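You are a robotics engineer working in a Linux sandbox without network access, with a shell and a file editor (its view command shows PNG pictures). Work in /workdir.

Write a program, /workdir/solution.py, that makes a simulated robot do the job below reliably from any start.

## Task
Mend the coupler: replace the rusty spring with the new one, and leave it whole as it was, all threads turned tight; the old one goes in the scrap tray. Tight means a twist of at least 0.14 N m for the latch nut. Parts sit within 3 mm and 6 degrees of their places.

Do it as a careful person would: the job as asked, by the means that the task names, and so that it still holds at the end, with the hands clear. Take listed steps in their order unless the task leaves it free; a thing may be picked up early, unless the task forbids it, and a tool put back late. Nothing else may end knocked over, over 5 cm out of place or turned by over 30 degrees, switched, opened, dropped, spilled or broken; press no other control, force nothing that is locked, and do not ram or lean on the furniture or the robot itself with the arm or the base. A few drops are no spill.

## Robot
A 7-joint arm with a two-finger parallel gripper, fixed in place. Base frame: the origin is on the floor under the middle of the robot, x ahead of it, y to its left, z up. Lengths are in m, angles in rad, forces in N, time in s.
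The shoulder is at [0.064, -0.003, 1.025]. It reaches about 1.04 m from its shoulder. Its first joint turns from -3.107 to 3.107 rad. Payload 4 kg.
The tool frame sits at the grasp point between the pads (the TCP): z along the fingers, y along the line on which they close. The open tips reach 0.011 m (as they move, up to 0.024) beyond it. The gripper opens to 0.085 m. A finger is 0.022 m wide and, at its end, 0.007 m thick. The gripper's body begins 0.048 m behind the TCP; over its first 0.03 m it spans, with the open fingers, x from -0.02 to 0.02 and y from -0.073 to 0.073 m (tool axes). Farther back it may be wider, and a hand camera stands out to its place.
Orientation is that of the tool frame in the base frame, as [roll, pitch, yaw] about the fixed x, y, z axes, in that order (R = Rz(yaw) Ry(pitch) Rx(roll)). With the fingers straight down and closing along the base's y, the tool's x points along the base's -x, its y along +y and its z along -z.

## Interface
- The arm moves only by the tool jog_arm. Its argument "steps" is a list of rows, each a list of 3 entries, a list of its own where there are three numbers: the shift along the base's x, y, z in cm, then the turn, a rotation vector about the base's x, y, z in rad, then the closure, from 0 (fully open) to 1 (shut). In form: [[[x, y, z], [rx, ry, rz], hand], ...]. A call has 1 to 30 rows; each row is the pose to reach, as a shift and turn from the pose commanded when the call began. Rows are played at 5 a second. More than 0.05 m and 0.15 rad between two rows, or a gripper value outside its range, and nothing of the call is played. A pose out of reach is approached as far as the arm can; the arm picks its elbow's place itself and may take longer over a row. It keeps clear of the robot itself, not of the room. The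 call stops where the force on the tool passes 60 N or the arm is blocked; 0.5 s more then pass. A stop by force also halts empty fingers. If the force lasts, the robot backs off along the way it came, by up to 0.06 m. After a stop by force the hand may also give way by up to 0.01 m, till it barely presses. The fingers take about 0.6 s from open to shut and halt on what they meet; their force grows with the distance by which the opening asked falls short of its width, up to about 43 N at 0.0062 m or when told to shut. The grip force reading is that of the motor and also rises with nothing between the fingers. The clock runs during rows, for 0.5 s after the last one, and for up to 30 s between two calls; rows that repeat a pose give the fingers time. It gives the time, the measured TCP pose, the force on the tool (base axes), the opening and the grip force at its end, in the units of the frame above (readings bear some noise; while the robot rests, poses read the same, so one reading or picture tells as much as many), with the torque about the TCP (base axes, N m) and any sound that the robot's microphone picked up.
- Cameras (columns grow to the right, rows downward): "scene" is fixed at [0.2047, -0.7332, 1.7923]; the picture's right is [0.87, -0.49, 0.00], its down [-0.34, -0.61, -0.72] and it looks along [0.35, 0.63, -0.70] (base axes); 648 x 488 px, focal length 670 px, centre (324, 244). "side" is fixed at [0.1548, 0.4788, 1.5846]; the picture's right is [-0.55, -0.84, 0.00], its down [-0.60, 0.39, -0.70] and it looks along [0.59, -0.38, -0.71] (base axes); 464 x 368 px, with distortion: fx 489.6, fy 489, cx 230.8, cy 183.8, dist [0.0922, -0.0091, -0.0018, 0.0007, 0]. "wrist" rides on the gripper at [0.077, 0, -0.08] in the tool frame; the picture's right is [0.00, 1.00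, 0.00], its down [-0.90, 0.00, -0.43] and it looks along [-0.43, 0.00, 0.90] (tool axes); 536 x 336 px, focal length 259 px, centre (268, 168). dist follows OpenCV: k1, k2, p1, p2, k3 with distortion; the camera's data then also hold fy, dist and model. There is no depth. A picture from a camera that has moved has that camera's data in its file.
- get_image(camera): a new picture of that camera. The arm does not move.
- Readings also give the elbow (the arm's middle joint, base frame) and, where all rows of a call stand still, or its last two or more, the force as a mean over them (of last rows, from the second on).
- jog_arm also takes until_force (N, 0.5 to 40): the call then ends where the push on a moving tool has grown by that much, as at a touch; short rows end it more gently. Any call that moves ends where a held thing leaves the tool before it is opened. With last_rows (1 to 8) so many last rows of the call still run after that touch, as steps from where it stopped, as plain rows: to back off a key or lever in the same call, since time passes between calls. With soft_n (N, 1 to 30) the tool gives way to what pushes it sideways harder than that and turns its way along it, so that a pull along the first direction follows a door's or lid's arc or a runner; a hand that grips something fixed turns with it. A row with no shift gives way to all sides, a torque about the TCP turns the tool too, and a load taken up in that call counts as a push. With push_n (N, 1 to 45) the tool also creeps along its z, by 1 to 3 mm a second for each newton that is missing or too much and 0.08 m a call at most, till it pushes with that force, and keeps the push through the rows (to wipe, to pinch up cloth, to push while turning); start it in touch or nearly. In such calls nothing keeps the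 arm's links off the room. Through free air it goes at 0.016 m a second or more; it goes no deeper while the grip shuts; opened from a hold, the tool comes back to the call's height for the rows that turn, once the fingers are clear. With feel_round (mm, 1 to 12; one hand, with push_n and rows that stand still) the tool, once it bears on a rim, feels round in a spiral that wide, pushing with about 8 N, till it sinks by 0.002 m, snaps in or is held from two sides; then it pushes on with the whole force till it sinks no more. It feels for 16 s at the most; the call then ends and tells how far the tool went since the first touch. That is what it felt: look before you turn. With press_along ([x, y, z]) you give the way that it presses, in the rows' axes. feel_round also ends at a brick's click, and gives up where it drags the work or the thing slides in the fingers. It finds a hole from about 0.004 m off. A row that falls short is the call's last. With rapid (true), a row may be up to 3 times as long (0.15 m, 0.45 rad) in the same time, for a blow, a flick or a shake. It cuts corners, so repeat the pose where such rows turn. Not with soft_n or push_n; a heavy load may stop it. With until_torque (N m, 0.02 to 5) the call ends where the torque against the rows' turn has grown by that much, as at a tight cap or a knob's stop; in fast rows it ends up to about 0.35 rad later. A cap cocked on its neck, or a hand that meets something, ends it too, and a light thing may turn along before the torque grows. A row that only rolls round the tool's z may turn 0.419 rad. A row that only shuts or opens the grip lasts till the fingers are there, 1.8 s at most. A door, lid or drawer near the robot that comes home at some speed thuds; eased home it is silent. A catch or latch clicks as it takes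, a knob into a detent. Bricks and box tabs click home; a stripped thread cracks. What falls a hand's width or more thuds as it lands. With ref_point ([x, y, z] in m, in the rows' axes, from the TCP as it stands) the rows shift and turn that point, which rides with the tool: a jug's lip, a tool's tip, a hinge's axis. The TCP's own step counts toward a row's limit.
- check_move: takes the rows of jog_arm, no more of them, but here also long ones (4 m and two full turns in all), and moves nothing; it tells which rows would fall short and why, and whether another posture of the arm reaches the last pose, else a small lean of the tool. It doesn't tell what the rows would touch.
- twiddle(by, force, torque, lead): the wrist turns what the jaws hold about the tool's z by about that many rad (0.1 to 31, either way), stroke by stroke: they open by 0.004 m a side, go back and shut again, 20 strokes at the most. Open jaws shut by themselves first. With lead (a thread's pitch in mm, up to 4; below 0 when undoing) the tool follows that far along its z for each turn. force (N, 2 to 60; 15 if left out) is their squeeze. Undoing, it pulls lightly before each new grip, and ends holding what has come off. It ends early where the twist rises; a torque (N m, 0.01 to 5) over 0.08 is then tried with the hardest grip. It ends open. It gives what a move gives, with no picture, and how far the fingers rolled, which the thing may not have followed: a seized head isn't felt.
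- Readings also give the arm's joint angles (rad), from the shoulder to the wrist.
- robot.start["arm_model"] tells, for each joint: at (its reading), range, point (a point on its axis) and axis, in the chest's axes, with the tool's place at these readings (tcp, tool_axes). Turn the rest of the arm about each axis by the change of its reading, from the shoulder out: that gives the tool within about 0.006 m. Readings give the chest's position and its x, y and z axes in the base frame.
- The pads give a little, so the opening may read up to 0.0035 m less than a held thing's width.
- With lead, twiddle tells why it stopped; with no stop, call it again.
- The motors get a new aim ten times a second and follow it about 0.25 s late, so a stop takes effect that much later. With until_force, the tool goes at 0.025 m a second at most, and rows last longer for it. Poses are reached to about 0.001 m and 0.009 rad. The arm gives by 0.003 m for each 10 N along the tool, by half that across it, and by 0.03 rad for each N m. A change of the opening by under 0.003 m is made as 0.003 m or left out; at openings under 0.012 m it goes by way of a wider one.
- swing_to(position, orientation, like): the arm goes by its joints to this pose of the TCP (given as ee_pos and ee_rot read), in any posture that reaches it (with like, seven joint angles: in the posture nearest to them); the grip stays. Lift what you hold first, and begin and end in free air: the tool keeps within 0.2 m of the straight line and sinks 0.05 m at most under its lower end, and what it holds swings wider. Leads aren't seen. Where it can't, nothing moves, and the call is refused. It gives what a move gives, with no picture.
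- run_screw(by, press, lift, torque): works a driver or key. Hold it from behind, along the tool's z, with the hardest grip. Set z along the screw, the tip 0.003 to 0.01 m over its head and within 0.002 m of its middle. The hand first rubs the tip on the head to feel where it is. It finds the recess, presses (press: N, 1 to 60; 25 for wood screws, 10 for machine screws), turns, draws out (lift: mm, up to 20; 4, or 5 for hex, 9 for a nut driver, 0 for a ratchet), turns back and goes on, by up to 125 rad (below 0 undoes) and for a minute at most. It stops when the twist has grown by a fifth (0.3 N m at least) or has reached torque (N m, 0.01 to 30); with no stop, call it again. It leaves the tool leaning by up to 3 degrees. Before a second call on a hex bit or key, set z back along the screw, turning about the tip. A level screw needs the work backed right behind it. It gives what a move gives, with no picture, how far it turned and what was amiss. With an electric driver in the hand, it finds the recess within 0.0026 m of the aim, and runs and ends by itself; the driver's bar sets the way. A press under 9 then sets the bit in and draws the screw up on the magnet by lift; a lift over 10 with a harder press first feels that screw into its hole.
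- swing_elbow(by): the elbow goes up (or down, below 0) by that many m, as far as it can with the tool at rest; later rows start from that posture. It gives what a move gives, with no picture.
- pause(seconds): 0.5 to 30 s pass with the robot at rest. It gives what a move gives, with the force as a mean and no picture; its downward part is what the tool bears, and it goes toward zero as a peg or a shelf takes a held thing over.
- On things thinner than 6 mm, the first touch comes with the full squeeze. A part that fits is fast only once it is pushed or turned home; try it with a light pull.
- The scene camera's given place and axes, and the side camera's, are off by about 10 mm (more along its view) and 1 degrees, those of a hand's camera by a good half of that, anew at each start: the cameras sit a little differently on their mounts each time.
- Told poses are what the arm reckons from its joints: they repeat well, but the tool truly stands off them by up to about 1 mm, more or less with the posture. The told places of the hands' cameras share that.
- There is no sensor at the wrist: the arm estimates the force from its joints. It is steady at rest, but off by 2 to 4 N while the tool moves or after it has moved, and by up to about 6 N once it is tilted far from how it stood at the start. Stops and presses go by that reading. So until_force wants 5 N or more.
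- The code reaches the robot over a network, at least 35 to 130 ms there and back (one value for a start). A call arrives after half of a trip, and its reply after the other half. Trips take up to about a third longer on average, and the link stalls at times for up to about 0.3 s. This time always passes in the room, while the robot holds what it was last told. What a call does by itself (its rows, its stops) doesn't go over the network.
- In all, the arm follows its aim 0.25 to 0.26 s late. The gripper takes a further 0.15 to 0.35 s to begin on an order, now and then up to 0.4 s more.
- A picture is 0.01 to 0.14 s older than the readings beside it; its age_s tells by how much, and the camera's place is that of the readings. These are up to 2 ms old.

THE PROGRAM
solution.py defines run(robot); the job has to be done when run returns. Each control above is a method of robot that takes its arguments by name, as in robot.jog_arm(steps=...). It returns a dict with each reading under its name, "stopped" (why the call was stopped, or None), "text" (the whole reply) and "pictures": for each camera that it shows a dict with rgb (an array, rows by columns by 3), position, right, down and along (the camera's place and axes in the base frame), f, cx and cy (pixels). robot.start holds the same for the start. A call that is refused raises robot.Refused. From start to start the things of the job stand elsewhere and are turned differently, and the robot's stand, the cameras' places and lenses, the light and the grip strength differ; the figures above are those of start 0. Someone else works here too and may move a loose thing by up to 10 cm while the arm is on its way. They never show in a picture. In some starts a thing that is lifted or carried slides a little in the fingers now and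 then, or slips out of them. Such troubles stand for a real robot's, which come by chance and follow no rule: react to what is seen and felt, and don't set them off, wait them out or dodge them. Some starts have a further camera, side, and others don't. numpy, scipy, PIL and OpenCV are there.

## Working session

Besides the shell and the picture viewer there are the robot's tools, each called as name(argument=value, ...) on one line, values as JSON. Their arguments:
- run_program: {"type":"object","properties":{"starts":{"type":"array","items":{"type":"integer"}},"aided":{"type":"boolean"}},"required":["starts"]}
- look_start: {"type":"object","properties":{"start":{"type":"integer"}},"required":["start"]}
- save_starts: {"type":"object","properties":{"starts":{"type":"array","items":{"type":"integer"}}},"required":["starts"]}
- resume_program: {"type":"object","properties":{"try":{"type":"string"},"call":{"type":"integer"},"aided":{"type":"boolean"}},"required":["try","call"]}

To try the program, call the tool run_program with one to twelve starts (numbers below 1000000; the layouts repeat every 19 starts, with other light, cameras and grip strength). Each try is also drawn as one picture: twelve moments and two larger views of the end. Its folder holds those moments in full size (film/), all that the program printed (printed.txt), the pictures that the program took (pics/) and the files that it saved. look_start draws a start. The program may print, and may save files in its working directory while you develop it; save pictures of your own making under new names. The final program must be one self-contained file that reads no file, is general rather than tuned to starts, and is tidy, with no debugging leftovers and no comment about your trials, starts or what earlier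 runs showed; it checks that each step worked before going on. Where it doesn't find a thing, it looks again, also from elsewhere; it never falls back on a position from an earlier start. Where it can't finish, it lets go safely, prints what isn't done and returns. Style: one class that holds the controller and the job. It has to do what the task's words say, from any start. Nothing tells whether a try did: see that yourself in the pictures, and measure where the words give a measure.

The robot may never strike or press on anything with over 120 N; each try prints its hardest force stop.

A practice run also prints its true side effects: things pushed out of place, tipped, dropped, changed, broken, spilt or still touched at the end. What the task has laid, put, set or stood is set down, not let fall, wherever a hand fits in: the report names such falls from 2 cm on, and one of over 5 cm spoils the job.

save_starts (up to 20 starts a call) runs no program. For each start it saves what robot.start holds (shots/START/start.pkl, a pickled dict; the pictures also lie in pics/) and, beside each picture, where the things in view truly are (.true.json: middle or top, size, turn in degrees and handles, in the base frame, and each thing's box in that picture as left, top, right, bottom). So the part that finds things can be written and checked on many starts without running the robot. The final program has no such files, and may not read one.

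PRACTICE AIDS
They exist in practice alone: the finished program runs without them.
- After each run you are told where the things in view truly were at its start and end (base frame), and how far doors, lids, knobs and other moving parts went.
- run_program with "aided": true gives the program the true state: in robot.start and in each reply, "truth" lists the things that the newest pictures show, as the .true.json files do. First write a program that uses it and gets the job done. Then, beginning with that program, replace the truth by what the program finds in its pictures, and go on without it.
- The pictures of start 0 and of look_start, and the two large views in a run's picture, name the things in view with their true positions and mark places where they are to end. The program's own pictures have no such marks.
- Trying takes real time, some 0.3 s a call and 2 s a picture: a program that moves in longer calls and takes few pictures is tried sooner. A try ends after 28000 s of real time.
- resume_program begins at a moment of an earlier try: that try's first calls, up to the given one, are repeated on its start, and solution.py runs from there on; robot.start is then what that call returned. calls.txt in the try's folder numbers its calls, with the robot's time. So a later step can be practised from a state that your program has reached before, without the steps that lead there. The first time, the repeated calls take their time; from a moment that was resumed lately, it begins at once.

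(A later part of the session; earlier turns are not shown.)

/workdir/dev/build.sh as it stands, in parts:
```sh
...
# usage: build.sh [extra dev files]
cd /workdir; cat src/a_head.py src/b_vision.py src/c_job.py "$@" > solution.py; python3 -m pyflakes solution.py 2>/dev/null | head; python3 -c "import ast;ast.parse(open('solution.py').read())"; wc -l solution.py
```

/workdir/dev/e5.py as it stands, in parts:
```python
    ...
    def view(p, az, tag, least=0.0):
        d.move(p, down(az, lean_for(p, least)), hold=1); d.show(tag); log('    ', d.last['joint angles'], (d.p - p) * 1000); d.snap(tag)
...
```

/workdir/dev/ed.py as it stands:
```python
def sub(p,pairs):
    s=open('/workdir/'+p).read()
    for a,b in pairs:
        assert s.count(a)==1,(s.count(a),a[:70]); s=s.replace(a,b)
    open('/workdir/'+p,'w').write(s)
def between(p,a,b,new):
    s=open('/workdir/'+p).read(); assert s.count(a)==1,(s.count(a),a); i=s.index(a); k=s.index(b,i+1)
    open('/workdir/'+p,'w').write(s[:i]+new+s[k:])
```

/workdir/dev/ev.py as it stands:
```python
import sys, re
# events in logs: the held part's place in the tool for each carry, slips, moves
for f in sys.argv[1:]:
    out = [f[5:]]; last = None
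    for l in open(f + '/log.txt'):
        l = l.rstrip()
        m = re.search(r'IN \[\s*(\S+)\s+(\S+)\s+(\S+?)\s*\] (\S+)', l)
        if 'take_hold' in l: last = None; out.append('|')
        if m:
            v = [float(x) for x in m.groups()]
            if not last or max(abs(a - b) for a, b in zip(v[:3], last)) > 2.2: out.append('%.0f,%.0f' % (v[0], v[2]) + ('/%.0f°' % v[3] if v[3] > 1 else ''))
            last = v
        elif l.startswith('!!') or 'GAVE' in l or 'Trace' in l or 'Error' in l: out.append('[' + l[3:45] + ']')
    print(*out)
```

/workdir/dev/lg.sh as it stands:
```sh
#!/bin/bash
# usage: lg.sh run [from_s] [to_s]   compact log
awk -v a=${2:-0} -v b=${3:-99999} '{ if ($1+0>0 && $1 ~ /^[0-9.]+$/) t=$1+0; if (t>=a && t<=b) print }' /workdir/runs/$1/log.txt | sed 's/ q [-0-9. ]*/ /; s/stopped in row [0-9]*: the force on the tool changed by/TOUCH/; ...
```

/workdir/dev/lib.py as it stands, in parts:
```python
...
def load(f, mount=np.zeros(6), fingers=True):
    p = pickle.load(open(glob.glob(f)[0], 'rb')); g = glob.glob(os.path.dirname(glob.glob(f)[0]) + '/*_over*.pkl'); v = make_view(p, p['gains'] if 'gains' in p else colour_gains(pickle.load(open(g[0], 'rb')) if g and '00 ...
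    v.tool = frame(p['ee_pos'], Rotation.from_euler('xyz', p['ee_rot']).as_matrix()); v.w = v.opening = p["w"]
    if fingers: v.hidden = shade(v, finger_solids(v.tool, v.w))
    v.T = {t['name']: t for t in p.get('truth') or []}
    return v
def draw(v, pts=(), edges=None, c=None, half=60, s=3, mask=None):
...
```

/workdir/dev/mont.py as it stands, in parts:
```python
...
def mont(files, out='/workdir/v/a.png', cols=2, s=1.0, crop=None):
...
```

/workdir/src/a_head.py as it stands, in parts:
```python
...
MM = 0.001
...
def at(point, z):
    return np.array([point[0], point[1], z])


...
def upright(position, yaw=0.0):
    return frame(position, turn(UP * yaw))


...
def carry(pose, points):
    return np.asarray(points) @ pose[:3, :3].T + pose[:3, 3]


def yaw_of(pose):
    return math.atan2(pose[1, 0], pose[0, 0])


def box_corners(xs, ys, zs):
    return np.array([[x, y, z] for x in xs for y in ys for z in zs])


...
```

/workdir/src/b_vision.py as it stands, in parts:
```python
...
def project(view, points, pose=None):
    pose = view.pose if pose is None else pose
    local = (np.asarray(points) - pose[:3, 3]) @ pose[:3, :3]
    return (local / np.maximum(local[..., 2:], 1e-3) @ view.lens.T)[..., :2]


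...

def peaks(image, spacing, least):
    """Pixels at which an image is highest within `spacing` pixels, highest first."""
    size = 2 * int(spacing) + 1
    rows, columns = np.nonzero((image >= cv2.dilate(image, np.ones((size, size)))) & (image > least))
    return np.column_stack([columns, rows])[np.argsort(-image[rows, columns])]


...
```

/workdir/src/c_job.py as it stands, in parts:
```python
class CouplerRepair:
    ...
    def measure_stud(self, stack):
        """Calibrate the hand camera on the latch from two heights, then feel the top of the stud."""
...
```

run_program(starts=[2,44,58,66], aided=true)

```text
start 2: the program ran to its end; ended at 716 s after 229 calls; force stops 0; side effects: none; picture: runs/024_start2/film.png
truly, at the start (base frame, m): ball coupler middle [0.644, 0.268, 0.798], turned 82.0 degrees; new spring middle [0.595, 0.006, 0.761], turned 98.0 degrees; ball clamp middle [0.64, 0.238, 0.83], turned 82.0 degrees; latch washer middle [0.642, 0.248, 0.837], turned 82.0 degrees; latch nut middle [0.642, 0.248, 0.846], turned 82.0 degrees; rusty spring middle [0.642, 0.248, 0.807], turned 82.0 degrees; scrap top [0.659, 0.529, 0.744], turned 80.0 degrees; coupler leaflet middle [0.386, 0.254, 0.873], turned 90.0 degrees
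truly, at the end (base frame, m): ball coupler middle [0.644, 0.268, 0.798], turned 82.0 degrees; new spring middle [0.642, 0.248, 0.807], turned 98.0 degrees; ball clamp middle [0.641, 0.239, 0.83], turned 81.0 degrees; latch washer middle [0.642, 0.248, 0.837], turned -87.0 degrees; latch nut middle [0.642, 0.248, 0.846], turned 40.0 degrees; rusty spring middle [0.629, 0.518, 0.761], turned 81.0 degrees; scrap top [0.659, 0.529, 0.744], turned 80.0 degrees; coupler leaflet middle [0.384, 0.253, 0.873], turned 90.0 degrees; latch parts tray middle [0.642, -0.008, 0.746], turned 98.0 degrees; scrap tray middle [0.659, 0.529, 0.754], turned 80.0 degrees; leg eye middle [0.93, 0.38, 0.752], turned 85.0 degrees
Trying again, since the clamp slipped out of the fingers.
Trying again, since the washer has left its place on the clamp.
The coupler is mended and the rusty spring is in the scrap tray.

start 44: the program ran to its end; ended at 719 s after 192 calls; force stops 0; side effects: none; picture: runs/024_start44/film.png
truly, at the start (base frame, m): ball coupler middle [0.63, -0.086, 0.798], turned 73.0 degrees; new spring middle [0.597, -0.325, 0.761], turned 86.0 degrees; ball clamp middle [0.622, -0.114, 0.83], turned 73.0 degrees; latch washer middle [0.624, -0.105, 0.837], turned 73.0 degrees; latch nut middle [0.624, -0.105, 0.846], turned 73.0 degrees; rusty spring middle [0.624, -0.105, 0.807], turned 73.0 degrees; scrap top [0.675, 0.173, 0.744], turned 92.0 degrees; coupler leaflet middle [0.401, -0.075, 0.873], turned 89.0 degrees
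truly, at the end (base frame, m): ball coupler middle [0.63, -0.086, 0.798], turned 73.0 degrees; new spring middle [0.624, -0.104, 0.807], turned 86.0 degrees; ball clamp middle [0.621, -0.113, 0.83], turned 73.0 degrees; latch washer middle [0.624, -0.105, 0.837], turned 73.0 degrees; latch nut middle [0.624, -0.105, 0.846], turned 91.0 degrees; rusty spring middle [0.675, 0.174, 0.761], turned 74.0 degrees; scrap top [0.675, 0.173, 0.744], turned 92.0 degrees; coupler leaflet middle [0.401, -0.075, 0.873], turned 90.0 degrees; latch parts tray middle [0.641, -0.348, 0.746], turned 86.0 degrees; scrap tray middle [0.675, 0.173, 0.754], turned 92.0 degrees; leg eye middle [0.93, 0.03, 0.752], turned 85.0 degrees; blue bullet plug middle [0.623, -0.484, 0.746], turned -90.0 degrees
Trying again, since the nut slipped out of the fingers.
The coupler is mended and the rusty spring is in the scrap tray.

start 58: the program ran to its end; ended at 702 s after 400 calls; force stops 0; side effects: none; picture: runs/024_start58/film.png
truly, at the start (base frame, m): ball coupler middle [0.463, -0.444, 0.798], turned 40.0 degrees; new spring middle [0.258, -0.568, 0.761], turned 43.0 degrees; ball clamp middle [0.44, -0.463, 0.83], turned 40.0 degrees; latch washer middle [0.448, -0.457, 0.837], turned 40.0 degrees; latch nut middle [0.448, -0.457, 0.846], turned 40.0 degrees; rusty spring middle [0.448, -0.457, 0.807], turned 40.0 degrees; scrap top [0.674, -0.282, 0.744], turned 53.0 degrees; coupler leaflet middle [0.275, -0.281, 0.873], turned 47.0 degrees
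truly, at the end (base frame, m): ball coupler middle [0.459, -0.441, 0.798], turned 38.0 degrees; new spring middle [0.444, -0.454, 0.807], turned 42.0 degrees; ball clamp middle [0.533, -0.219, 0.746], turned -5.0 degrees; latch washer middle [0.47, -0.458, 0.791], turned -173.0 degrees; latch nut middle [0.467, -0.28, 0.747], turned 10.0 degrees; rusty spring middle [0.669, -0.288, 0.761], turned 40.0 degrees; scrap top [0.674, -0.282, 0.744], turned 53.0 degrees; coupler leaflet middle [0.275, -0.281, 0.873], turned 47.0 degrees; scrap tray middle [0.674, -0.282, 0.754], turned 53.0 degrees; latch parts tray middle [0.274, -0.614, 0.746], turned 43.0 degrees; leg eye middle [0.75, -0.566, 0.752], turned 40.0 degrees; brown bullet plug middle [0.723, -0.158, 0.746], turned -135.0 degrees; brown bullet plug middle [0.745, -0.136, 0.746], turned -135.0 degrees; brown test lead middle [0.644, -0.057, 0.742]; blue bullet plug middle [0.169, -0.712, 0.746], turned -135.0 degrees; green bullet plug middle [0.762, -0.119, 0.746], turned -135.0 degrees
Trying again, since the arm was held up (out of reach).
Trying again, since the clamp did not go over the stud.
Trying again, since the washer does not sit right.
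Stopped because the hand has no room to take the washer. Not done: fit the new spring, the clamp and the washer; fit and tighten the nut.

start 66: the program ran to its end; ended at 616 s after 310 calls; force stops 0; side effects: none; picture: runs/024_start66/film.png
truly, at the start (base frame, m): ball coupler middle [0.47, 0.496, 0.798], turned 112.0 degrees; new spring middle [0.61, 0.284, 0.761], turned 138.0 degrees; ball clamp middle [0.481, 0.469, 0.83], turned 112.0 degrees; latch washer middle [0.477, 0.478, 0.837], turned 112.0 degrees; latch nut middle [0.477, 0.478, 0.846], turned 112.0 degrees; rusty spring middle [0.477, 0.478, 0.807], turned 112.0 degrees; scrap top [0.319, 0.696, 0.744], turned 134.0 degrees; coupler leaflet middle [0.319, 0.306, 0.873], turned 132.0 degrees
truly, at the end (base frame, m): ball coupler middle [0.47, 0.496, 0.798], turned 112.0 degrees; new spring middle [0.477, 0.479, 0.807], turned 139.0 degrees; ball clamp middle [0.229, 0.567, 0.746], turned 112.0 degrees; latch washer middle [0.378, 0.426, 0.741], turned 68.0 degrees; latch nut middle [0.342, 0.492, 0.747], turned 82.0 degrees; rusty spring middle [0.295, 0.672, 0.761], turned 112.0 degrees; scrap top [0.319, 0.696, 0.744], turned 134.0 degrees; coupler leaflet middle [0.319, 0.306, 0.873], turned 132.0 degrees; latch parts tray middle [0.655, 0.305, 0.746], turned 138.0 degrees; blue bullet plug middle [0.747, 0.205, 0.746], turned -45.0 degrees; blue test lead middle [0.669, 0.104, 0.742]; blue bullet plug middle [0.77, 0.182, 0.746], turned -45.0 degrees; scrap tray middle [0.319, 0.696, 0.754], turned 134.0 degrees; yellow bullet plug middle [0.786, 0.166, 0.746], turned -45.0 degrees; yellow test lead middle [0.708, 0.065, 0.742]; yellow bullet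 plug middle [0.809, 0.143, 0.746], turned -45.0 degrees
Trying again, since the clamp slipped out of the fingers.
Trying again, since the washer has left its place on the clamp.
Trying again, since the washer did not come up with the fingers.
Trying again, since the washer did not come up with the fingers.
Trying again, since the washer did not come up with the fingers.
Stopped because the washer was not found. Not done: fit the new spring, the clamp and the washer; fit and tighten the nut.
```

```bash
cd /workdir; python3 dev/ev.py runs/024_*; for r in runs/024_*; do echo $r; cat $r/printed.txt | cut -c1-200 | head -12; grep -h "^==" -A1 $r/log.txt | grep -v "^--" | awk '/^==/{n=$2} !/^==/{printf "%s@%s ", n, $1}'; echo; done
```

```text
024_start2 | 0,10 -0,8 | -10,17 -74,137/98° [the clamp slipped out of the fingers] | -1,20/90° | -1,21/90° | -1,18/107° [the washer has left its place on the clamp] | -0,25 -3,26/9° | -1,25 | -9,18/178° -0,23/179° | 0,18
024_start44 | 0,10 | -9,18 | 0,26 | 2,26 | -9,18 | [the nut slipped out of the fingers] | 2,21/99° | 4,17/10° | -0,20 | 1,18
024_start58 | -0,10/4° [the arm was held up (out of reach)] | -12,16 | -3,23 | -1,24 | -9,16 [the clamp did not go over the stud] | -9,16 | -12,17 0,22 14,73/180° 14,51/180° [the washer does not sit right] [the hand has no room to take the washer]
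024_start66 | -0,10 | -11,16 [INJECT clamp 40 110] -14,143/15° [the clamp slipped out of the fingers] | -1,18/11° [the washer has left its place on the clamp] | -2,24 | -0,24 | -9,17 [the washer did not come up with the finger] [the washer did not come up with the finger] [the washer did not come up with the finger] | -10,19 [the washer was not found]
runs/024_start2
Trying again, since the clamp slipped out of the fingers.
Trying again, since the washer has left its place on the clamp.
The coupler is mended and the rusty spring is in the scrap tray.
find_coupler@5.3 remove_nut@25.1 remove_clamp@252.4 scrap_old_spring@272.4 assemble@429.5 fasten_nut@511.8 
runs/024_start44
Trying again, since the nut slipped out of the fingers.
The coupler is mended and the rusty spring is in the scrap tray.
find_coupler@5.2 remove_nut@25.9 remove_clamp@260.4 scrap_old_spring@282.0 assemble@309.1 fasten_nut@358.8 
runs/024_start58
Trying again, since the arm was held up (out of reach).
Trying again, since the clamp did not go over the stud.
Trying again, since the washer does not sit right.
Stopped because the hand has no room to take the washer. Not done: fit the new spring, the clamp and the washer; fit and tighten the nut.
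find_coupler@4.9 remove_nut@22.8 remove_clamp@253.5 scrap_old_spring@273.4 assemble@297.4 
runs/024_start66
Trying again, since the clamp slipped out of the fingers.
Trying again, since the washer has left its place on the clamp.
Trying again, since the washer did not come up with the fingers.
Trying again, since the washer did not come up with the fingers.
Trying again, since the washer did not come up with the fingers.
Stopped because the washer was not found. Not done: fit the new spring, the clamp and the washer; fit and tighten the nut.
find_coupler@5.0 remove_nut@23.4 remove_clamp@250.5 scrap_old_spring@272.6 assemble@343.1 
```

```bash
cd /workdir; W=175 dev/lg.sh 024_start58 0 260 | grep -v "pic 0" | head -60
```

```text
 0.0 __init__ [35.9 -374.4 1134.1] az -180 lean 0 F [0.0, -0.1, 0.2] w 85.2/0.0N 
== find_coupler
 4.9 overview<find_coupler [426.3 -427.5 1089.6] az -49 lean 25 F [-0.9, -0.7, 0.0] w 85.2/0.0N 
 6.6 overview<find_coupler [353.2 -336.7 1089.9] az -49 lean 25 F [-1.7, 0.3, -0.1] w 85.2/0.1N 
 10.4 measure_stud<find_coupler [459. -457. 949.2] az 40 lean 0 F [-2.1, -0.9, 1.0] w 85.2/0.1N 
 12.4 measure_stud<find_coupler [448. -455. 884.8] az 40 lean 0 F [-0.9, 0.6, 0.3] w 85.2/0.0N 
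 14.6 measure_stud<find_coupler [449.8 -455.4 893.9] az 40 lean 0 F [-0.8, 0.3, 0.3] w 85.2/0.0N 
 16.1 grip<measure_stud [448.8 -455.3 893.2] az 40 lean 0 F [-0.9, 0.5, 0.8] w 0.0/17.7N 
 17.0 measure_stud<find_coupler [448.1 -454.9 885.6] az 40 lean 0 F [-0.1, 0.3, 0.7] w 0.0/17.8N 
 18.8 feel_down<measure_stud [448.4 -455.4 880. ] az 40 lean 0 F [-0.7, 0.6, 1.2] w 0.0/18.4N TOUCH
 19.5 measure_stud<find_coupler [448.2 -455.5 892.9] az 40 lean 0 F [-0.9, -0.1, -0.2] w 0.0/18.6N 
 sight new spring 0.88 [-218.7 35.7 -96. ] up1 0.78 [-224. 37.3 -104.2] up0 0.40 [422.2 34.2 -108.2] up0 true (array([-217.9, 37.3, -94.5]), 0)
 sight new spring 0.98 [-217.8 35.9 -96. ] up1 0.74 [47.9 38.9 -97.2] up0 0.74 [47.9 38.9 -97.2] up0 true (array([-217.9, 37.3, -94.5]), 0)
 stud [448.3 -455.4 855.5] 40.333209101456696 mount [7.2 5.9 10.6 -5.1 0.4 -4.6] true {'name': 'latch nut', 'centre': [0.448, -0.457, 0.846], 'size': [0.019, 0.022, 0.014], 'y
== remove_nut
 22.8 grip<turn_nut [448.6 -455.1 893.1] az 40 lean 0 F [-0.9, -0.2, 0.0] w 32.0/0.1N 
 layout 1
 24.5 turn_nut<remove_nut [448.8 -455.3 864.5] az 70 lean 0 F [-0.6, -0.4, 1.6] w 32.0/0.1N 
 95.3 turn_nut<remove_nut [447.9 -455.6 867.8] az 140 lean 1 F [-0.7, 0.3, 0.3] w 29.2/0.1N 
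 164.2 turn_nut<remove_nut [447.9 -455.7 870.7] az 131 lean 1 F [-1.6, 0.3, -0.6] w 29.2/0.1N 
 moved latch nut [0.448, -0.457, 0.852] -> [0.447, -0.457, 0.86] 100.0 1
 231.7 turn_nut<remove_nut [447.4 -456. 878.4] az 130 lean 1 F [-1.3, -1.4, -0.1] w 18.8/26.2N it has come off its thread and is still held
 moved latch nut [0.447, -0.457, 0.86] -> [0.448, -0.456, 0.855] 102.0 0
 233.4 feel_down<remove_nut [448.1 -456.3 869.2] az 131 lean 1 F [-0.5, -0.2, 1.0] w 19.2/0.6N 
 234.5 grip<remove_nut [447.9 -456.1 868.7] az 131 lean 1 F [-0.9, -0.1, 0.0] w 32.4/0.0N 
 235.3 remove_nut [447.8 -455.8 864.6] az 131 lean 1 F [-0.9, 0.0, -0.1] w 32.4/0.1N 
 236.8 grip<take_hold [447.9 -455.6 864.4] az 131 lean 1 F [-0.7, 0.6, 0.1] w 18.8/25.8N 
 moved ball coupler [0.463, -0.444, 0.798] -> [0.459, -0.441, 0.798] 38.0 0
 moved ball clamp [0.44, -0.463, 0.83] -> [0.435, -0.46, 0.83] 38.0 1
 moved latch washer [0.447, -0.457, 0.838] -> [0.443, -0.454, 0.838] 38.0 1
 moved rusty spring [0.448, -0.457, 0.807] -> [0.443, -0.454, 0.807] 38.0 0
 238.2 lift_off<remove_nut [451.3 -459.1 910.8] az 130 lean 1 F [-1.8, -0.3, 11.2] w 18.8/26.1N IN [-0.3 -0.9 9.8] 4
!! the arm was held up (out of reach)
 242.4 set_down<put_aside [464.5 -276.3 787.5] az 41 lean 2 F [0.1, -0.5, 0.0] w 18.8/25.5N IN [-0.5 0.8 10.5] 0
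 245.0 set_down<put_aside [468.3 -279.6 803.1] az 40 lean 1 F [-0.6, 0.1, 0.5] w 18.8/26.3N IN [-1.2 0.9 10.1] 2
 246.8 set_down<put_aside [468.6 -278.8 777.2] az 40 lean 1 F [-1.3, -0.3, -0.2] w 18.8/25.3N IN [-1.3 0.5 10.2] 2
 248.8 feel_down<set_down [467.9 -279.2 763.6] az 40 lean 1 F [-1.4, 0.1, 0.8] w 18.8/25.5N TOUCH IN [-0.5 0.7 10.6] 2
 moved latch nut [0.468, -0.28, 0.753] -> [0.467, -0.28, 0.747] 10.0 0
 249.9 grip<release [467.9 -279.2 763.7] az 40 lean 1 F [-1.3, -0.2, 0.4] w 31.2/0.1N 
 251.2 rise<release [467.8 -279.6 896. ] az 40 lean 1 F [-0.8, 0.6, -0.7] w 30.8/0.1N 
 252.4 grip<let_go [468.6 -279.2 895.9] az 40 lean 1 F [-1.3, 0.4, -0.2] w 42.8/0.0N 
== remove_clamp
 253.5 grip<take_from_stud [468.6 -279.2 895.9] az 40 lean 1 F [-1.5, 0.4, -0.1] w 50.0/0.0N 
 255.1 pick<take_from_stud [448.3 -455.4 892.9] az 40 lean 0 F [0.1, 0.2, 0.5] w 50.0/0.0N 
 257.6 pick<take_from_stud [449. -455. 846.2] az 40 lean 0 F [-2.0, 0.2, 0.5] w 50.0/0.1N 
 259.2 grip<take_hold [445.8 -452.6 846.7] az 40 lean 1 F [-7.2, 5.4, 2.9] w 38.0/25.1N 
 moved latch washer [0.444, -0.454, 0.837] -> [0.446, -0.457, 0.887] 40.0 1
```

```bash
cd /workdir; grep -A12 " 236.8 grip" runs/024_start58/log.txt | grep -v moved | cut -c1-150 | head -5; sed -n '/^2[0-9] /p' runs/024_start58/calls.txt | head -10; grep -h "lift_off<remove_nut" runs/0*/log.txt | cut -c1-150; grep -h -B1 "lift_off<remove_nut" runs/011_start58/log.txt | cut -c1-150
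```

```text
 236.8 grip<take_hold [ 447.9 -455.6  864.4] az 131 lean 1 F [-0.7, 0.6, 0.1] w 18.8/25.8N q -0.5 0.4 1.2 2.9  
 238.2 lift_off<remove_nut [ 451.3 -459.1  910.8] az 130 lean 1 F [-1.8, -0.3, 11.2] w 18.8/26.1N q -0.6 0.4 1.3 2.9   IN [-0.3 -0.9  9.8] 4
!! the arm was held up (out of reach)
 242.4 set_down<put_aside [ 464.5 -276.3  787.5] az 41 lean 2 F [0.1, -0.5, 0.0] w 18.8/25.5N q -0.2 0.1 0.7 1.2   IN [-0.5  0.8 10.5] 0
 245.0 set_down<put_aside [ 468.3 -279.6  803.1] az 40 lean 1 F [-0.6, 0.1, 0.5] w 18.8/26.3N q -0.2 0.1 0.8 1.2   IN [-1.2  0.9 10.1] 2
20 233.4 s jog_arm
21 234.5 s jog_arm
22 235.3 s jog_arm
23 236.8 s jog_arm
24 238.2 s jog_arm
25 242.4 s jog_arm
26 245.0 s jog_arm
27 246.8 s jog_arm
28 248.8 s jog_arm
29 249.9 s jog_arm
 228.4 lift_off<remove_nut [680.  121.6 896. ] az -173 lean 1 F [0.0, -1.3, 0.7] w 18.8 q3 -0.62 q7 2.80  
 256.7 lift_off<remove_nut [ 447.6 -455.9  896.5] az 129 lean 1 F [-0.4, -2.7, -1.5] w 18.9 q3 -0.53 q7 2.85  
 237.7 lift_off<remove_nut [ 648.6 -272.5  897.2] az 151 lean 1 F [1.0, -1.3, -1.6] w 18.8 q3 -0.50 q7 2.88  
 233.9 lift_off<remove_nut [ 623.9 -105.   897.5] az 173 lean 0 F [1.3, 1.1, -1.0] w 18.9 q3 -0.72 q7 2.83  
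 239.0 lift_off<remove_nut [466.3 513.7 897. ] az -139 lean 1 F [-1.4, -1.8, 0.3] w 18.7 q -0.6 0.5 1.4 2.7   IN [ 0.6 -0.5 11. ] 0
 232.8 lift_off<remove_nut [678.6 121.4 896.4] az -174 lean 1 F [-0.4, -1.1, -0.2] w 18.8 q -0.6 0.5 1.3 2.8   IN [-0.2 -0.5  9.4] 0
 236.8 lift_off<remove_nut [ 624.3 -105.7  897.1] az 174 lean 0 F [-0.4, 1.1, 0.6] w 18.9 q -0.7 0.6 1.2 2.9   IN [-0.7 -0.3 10.1] 0
 239.9 lift_off<remove_nut [640.9 247.8 897.1] az -159 lean 1 F [-1.0, -0.9, -0.9] w 18.9/22.5N q -0.7 0.5 1.4 2.8   IN [ 0.1 -0.7 10.1] 0
 248.4 lift_off<remove_nut [ 624.6 -104.8  896.6] az 172 lean 0 F [-0.4, 0.5, -1.5] w 18.9/23.8N q -0.7 0.5 1.3 2.8   IN [ 0.5 -0.2  9.6] 0
 238.2 lift_off<remove_nut [ 451.3 -459.1  910.8] az 130 lean 1 F [-1.8, -0.3, 11.2] w 18.8/26.1N q -0.6 0.4 1.3 2.9   IN [-0.3 -0.9  9.8] 4
 238.1 lift_off<remove_nut [476.  478.4 896. ] az -138 lean 1 F [0.6, 1.6, 0.2] w 18.9/43.9N q -0.7 0.6 1.4 2.7   IN [-0.4 -1.  10. ] 0
```

```bash
cd /workdir; W=150 dev/lg.sh 024_start66 272 540 | grep -n "pinch\|close\|plan\|!!\|pick<\|settle" | sed 's/lean \([0-9]*\) F/l\1/' | tail -62; echo; W=150 dev/lg.sh 024_start2 | grep "pinch\|close washer" | sed 's/lean \([0-9]*\) F/l\1/'
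```

```text
90: 374.8 pick<take [198.7 592.1 789. ] az -157 l0 [0.2, 1.1, -0.9] w 49.6/0.1N 
91: 376.6 pick<take [198.3 591.9 762.8] az -157 l0 [0.7, 1.6, -0.5] w 49.6/0.1N 
102: settle clamp [0. 0. -30.6] yaw -0.0
106: settle washer [-10.2 112.8 -117. ] yaw -22.3
107: plan az -90 tilt 0.00 side 0 room 5.8
110: pic 025_look_closely
111: close washer [-0.6 0.2 -0.5]
112: plan az -90 tilt 0.00 side 0 room 5.8
113: 402.0 pick<take [376.2 426.8 779.7] az 22 l0 [2.4, 1.8, 0.2] w 35.5/0.0N 
114: 403.4 pick<take [376.5 426.3 762.9] az 22 l0 [-0.4, 0.7, -0.3] w 35.5/0.1N 
115: 404.7 feel_down<pinch_washer [376.5 426.6 762.6] az 22 l0 [-0.6, 0.8, 0.4] w 35.5/0.1N TOUCH
116: 405.8 pinch_washer<pick [376.6 426.6 763.8] az 22 l0 [-0.1, 1.1, -0.4] w 35.5/0.1N 
117: 406.9 grip<pinch_washer [376.3 426.1 763.6] az 22 l0 [0.3, 0.6, -0.4] w 29.6/0.0N 
118: 408.1 grip<pinch_washer [376.3 426.1 763.5] az 22 l0 [0.3, 0.7, -0.4] w 35.5/0.0N 
119: 409.7 grip<pinch_washer [376.3 426.1 763.7] az 22 l0 [0.2, 0.7, -0.2] w 29.2/1.0N 
120: 410.9 grip<pinch_washer [376.3 426.1 763.6] az 22 l0 [0.3, 0.6, -0.3] w 34.8/0.1N 
121: 412.0 grip<pinch_washer [376.3 426.2 763.8] az 22 l0 [0.3, 0.7, -0.1] w 29.2/0.2N 
122: 413.4 pinch_washer<pick [376.1 425.9 793.2] az 22 l0 [0.9, 0.0, -0.4] w 28.9/0.1N 
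123: pic 026_pinch_washer
124: 414.6 grip<pinch_washer [376.2 426.5 794. ] az 22 l0 [1.0, 0.3, -0.3] w 34.8/0.3N 
125:!! the washer did not come up with the fingers
131: settle washer [-10. 112.1 -117. ] yaw -22.3
135: settle washer [-10.6 111.9 -117. ] yaw -22.3
136: plan az 90 tilt 0.20 side -0 room 9.3
139: pic 029_look_closely
140: close washer [0.7 0.7 -0.5]
141: plan az -30 tilt 0.00 side 0 room 4.8
142: 433.0 pick<take [378.3 426.9 896. ] az 82 l0 [0.7, 0.8, -0.2] w 34.8/0.2N 
143: 434.4 pick<take [377.5 426.5 779.6] az 82 l0 [2.2, 0.5, -0.2] w 34.8/0.1N 
144: 435.7 pick<take [377.7 426.7 763.7] az 82 l0 [0.2, 0.7, -1.0] w 34.8/0.0N 
145: 437.2 feel_down<pinch_washer [377.5 426.5 762.7] az 82 l0 [0.6, 0.4, -0.1] w 34.8/0.1N TOUCH
146: 438.1 pinch_washer<pick [377.7 426.9 763.7] az 82 l0 [0.9, 0.2, -0.6] w 34.8/0.0N 
147: 439.1 grip<pinch_washer [377.7 426.9 763.7] az 82 l0 [0.8, 0.2, -0.7] w 28.9/0.1N 
148: 440.2 grip<pinch_washer [377.7 426.9 763.7] az 82 l0 [0.9, 0.2, -0.7] w 34.8/0.2N 
149: 441.2 grip<pinch_washer [377.7 426.9 763.7] az 82 l0 [0.9, 0.1, -0.7] w 28.9/0.1N 
150: 442.4 grip<pinch_washer [377.7 426.9 763.7] az 82 l0 [0.9, 0.1, -0.7] w 34.8/0.0N 
151: 443.5 grip<pinch_washer [377.7 426.9 763.7] az 82 l0 [0.9, 0.1, -0.7] w 28.9/0.1N 
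152: 444.9 pinch_washer<pick [377.4 426.9 793.8] az 82 l0 [1.2, 1.3, 0.4] w 28.9/0.1N 
153: pic 030_pinch_washer
154: 446.2 grip<pinch_washer [377.4 426.8 793.7] az 82 l0 [1.2, 1.4, 0.4] w 34.8/0.0N 
155:!! the washer did not come up with the fingers
161: settle washer [-10.1 111.7 -117. ] yaw -22.3
165: settle washer [-10.8 111.8 -117. ] yaw -22.3
166: plan az -30 tilt 0.00 side 0 room 4.7
169: pic 033_look_closely
170: close washer [-0.4 -0.6 -0.5]
171: plan az -30 tilt 0.00 side 0 room 4.9
172: 457.7 pick<take [377.2 425.8 780.2] az 83 l0 [0.4, 1.0, 0.5] w 34.8/0.1N 
173: 459.1 pick<take [377.7 425.9 763.5] az 82 l0 [2.0, 1.0, 0.3] w 34.8/0.1N 
174: 460.6 feel_down<pinch_washer [377.5 425.3 762.9] az 82 l0 [1.0, 0.7, 0.7] w 35.2/0.2N TOUCH
175: 461.5 pinch_washer<pick [377.8 425.4 763.9] az 82 l0 [1.4, 0.9, -0.2] w 34.8/0.1N 
176: 462.7 grip<pinch_washer [377.9 425.4 763.9] az 82 l0 [1.4, 0.9, -0.2] w 28.9/0.0N 
177: 463.6 grip<pinch_washer [377.9 425.4 763.9] az 82 l0 [1.4, 0.8, -0.2] w 34.8/0.1N 
178: 464.8 grip<pinch_washer [377.8 425.4 763.9] az 82 l0 [1.4, 0.9, -0.2] w 28.9/0.0N 
179: 465.8 grip<pinch_washer [377.8 425.4 763.9] az 82 l0 [1.4, 0.9, -0.2] w 34.8/0.1N 
180: 466.9 grip<pinch_washer [377.9 425.4 763.9] az 82 l0 [1.4, 0.9, -0.2] w 28.9/0.0N 
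181: 468.3 pinch_washer<pick [377.5 425.9 793.5] az 82 l0 [0.3, 0.3, -0.6] w 28.9/0.1N 
182: pic 034_pinch_washer
183: 469.4 grip<pinch_washer [377.9 425.7 793.1] az 82 l0 [0.5, 0.2, -0.5] w 34.8/0.1N 
184:!! the washer did not come up with the fingers
269: 533.0 pick<take_from_stud [476.9 479.3 894.3] az 112 l0 [2.6, 0.5, -0.4] w 50.0/0.1N 
270: 535.3 pick<take_from_stud [476.8 479.2 849.5] az 112 l0 [1.7, 0.2, -0.1] w 50.0/0.2N 

 close washer [-0.8 0.5 -0. ]
 488.1 feel_down<pinch_washer [550.7 205. 763.5] az 157 l0 [0.0, 1.7, 0.1] w 34.7/0.0N TOUCH
 489.1 pinch_washer<pick [550.7 204.5 764.4] az 157 l0 [-0.4, 1.4, -0.3] w 34.7/0.0N 
 490.3 grip<pinch_washer [550.6 204.5 764.4] az 157 l0 [-0.6, 1.5, -0.3] w 29.0/1.1N 
 491.3 grip<pinch_washer [550.6 204.4 764.4] az 157 l0 [-0.4, 1.4, -0.4] w 35.3/0.0N 
 492.5 grip<pinch_washer [550.6 204.5 764.4] az 157 l0 [-0.5, 1.4, -0.3] w 29.0/0.2N 
 493.7 grip<pinch_washer [550.6 204.5 764.4] az 157 l0 [-0.4, 1.5, -0.3] w 35.3/0.2N 
 494.9 grip<pinch_washer [550.6 204.5 764.4] az 157 l0 [-0.5, 1.5, -0.3] w 29.0/2.0N 
 496.3 pinch_washer<pick [550.3 205. 794.4] az 157 l0 [-0.1, 0.8, -2.2] w 29.0/2.4N 
 pic 042_pinch_washer
```

```bash
cd /workdir; python3 - <<'E'
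exec(open('/workdir/dev/ed.py').read())
sub('src/b_vision.py',[('''def peaks(image''','''def track_coupler(before, now, stud, guess):
    """The stud's pose in a second view, which is matched to a first one along the coupler's walls and cup; None where they differ."""
    points = box_corners(np.arange(-110, 140, 1.5), np.arange(-48, 49, 1.5), (-28,)) * MM
    points = points[(np.abs(points[:, 1]) > 31 * MM) | (points[:, 0] < -75 * MM)]

    def sample(view, image, pose):
        return map_coordinates(image, project(view, carry(pose, points)).T[::-1], order=1, cval=1)

    def moved(x):
        return guess @ upright(at(x * MM, 0), x[2] * 0.01)

    x = np.zeros(3)
    for blur in (8, 3, 1):
        first, second = (cv2.GaussianBlur(np.tanh((view.rgb[..., 0] - view.rgb[..., 2]) / (view.rgb[..., 1] + 20) * 2), (0, 0), blur) for view in (before, now))
        seen = sample(before, before.hidden, stud) + sample(now, now.hidden, moved(x)) == 0
        wanted = sample(before, first, stud)
        fit = least_squares(lambda x: (sample(now, second, moved(x)) - wanted)[seen], x, loss="soft_l1", f_scale=0.05, diff_step=None, max_nfev=25)
        x = fit.x
    return moved(x), np.abs(fit.fun).mean()


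def peaks(image''')])
E
cat > dev/t31.py <<'E'
exec(open('/workdir/dev/lib.py').read())
import time
ims=[]
for r in sorted(glob.glob('runs/024*')+glob.glob('runs/013_start3*')):
    st=pickle.load(open(r+'/state.pk','rb')); stud=st['stud']
    M=sorted(glob.glob(r+'/*measure_stud.pkl'))
    for m in M[:2]:
        ref=load(m,st['mount']); f=sorted(glob.glob(r+'/*_trace.pkl'))[0]; v=load(f); out=[]
        for off in ([0,0,0],[8,-6,.06],[-14,10,-.1]):
            t=time.time(); p,e=track_coupler(ref,v,stud,stud@upright([off[0]*MM,off[1]*MM,0],off[2])); d=np.linalg.inv(stud)@p
            out.append('%5.1f %5.1f %4.1f° e%.3f'%(*d[:2,3]*1000,math.degrees(yaw_of(d)),e))
        print(r[5:],*out,'%.1fs'%(time.time()-t),sep=' | ')
        if '58' in r: ims.append(draw(ref,half=None,c=(0,0),s=1.2,mask=ref.hidden))
    if '58' in r: ims.append(draw(v,half=None,c=(0,0),s=1.2,mask=v.hidden))
mont(ims,cols=2)
E
python3 dev/t31.py
```

```text
013_start3 |   7.1   0.3 -0.0° e0.131 |  10.1   0.3 -0.0° e0.127 |  10.1   0.3 -0.1° e0.127 | 0.1s
013_start3 |  -1.5   0.4  0.0° e0.038 |  -1.5   0.4  0.0° e0.038 |  -1.5   0.4  0.0° e0.038 | 0.0s
013_start38 |   4.8   0.0 -0.4° e0.127 |   7.5   0.0 -0.5° e0.125 |   7.8   0.0 -0.5° e0.125 | 0.1s
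013_start38 |  -0.7   0.0  0.2° e0.031 |  -0.7   0.0  0.2° e0.031 |  -0.7   0.0  0.2° e0.031 | 0.0s
024_start2 |  15.9  -0.1 -1.1° e0.134 |  15.8   0.2 -1.2° e0.133 |  15.6  -0.0 -1.4° e0.134 | 0.1s
024_start2 |  -2.4  -0.2  0.2° e0.049 |  -2.3  -0.2  0.2° e0.048 |  -2.4  -0.2  0.2° e0.049 | 0.1s
024_start44 |   3.3   0.7 -0.1° e0.112 |   6.2   0.6 -0.1° e0.106 |   6.6   0.4  0.0° e0.106 | 0.1s
024_start44 |  -1.4  -0.2 -0.3° e0.035 |  -1.4  -0.2 -0.3° e0.035 |  -1.4  -0.2 -0.3° e0.035 | 0.0s
024_start58 |   2.6   5.7 -1.7° e0.133 |   2.6   5.7 -1.7° e0.132 |   2.4   5.7 -1.7° e0.132 | 0.1s
024_start58 |  -2.5   4.8 -2.1° e0.040 |  -2.5   4.8 -2.1° e0.040 |  -2.5   4.8 -2.1° e0.040 | 0.0s
024_start66 |  12.5   1.1 -0.6° e0.114 |  12.8   1.0 -0.5° e0.114 |  12.6   1.1 -0.7° e0.114 | 0.1s
024_start66 |  -1.9   0.2  0.0° e0.034 |  -1.9   0.2 -0.0° e0.034 |  -1.9   0.2  0.0° e0.034 | 0.0s
```

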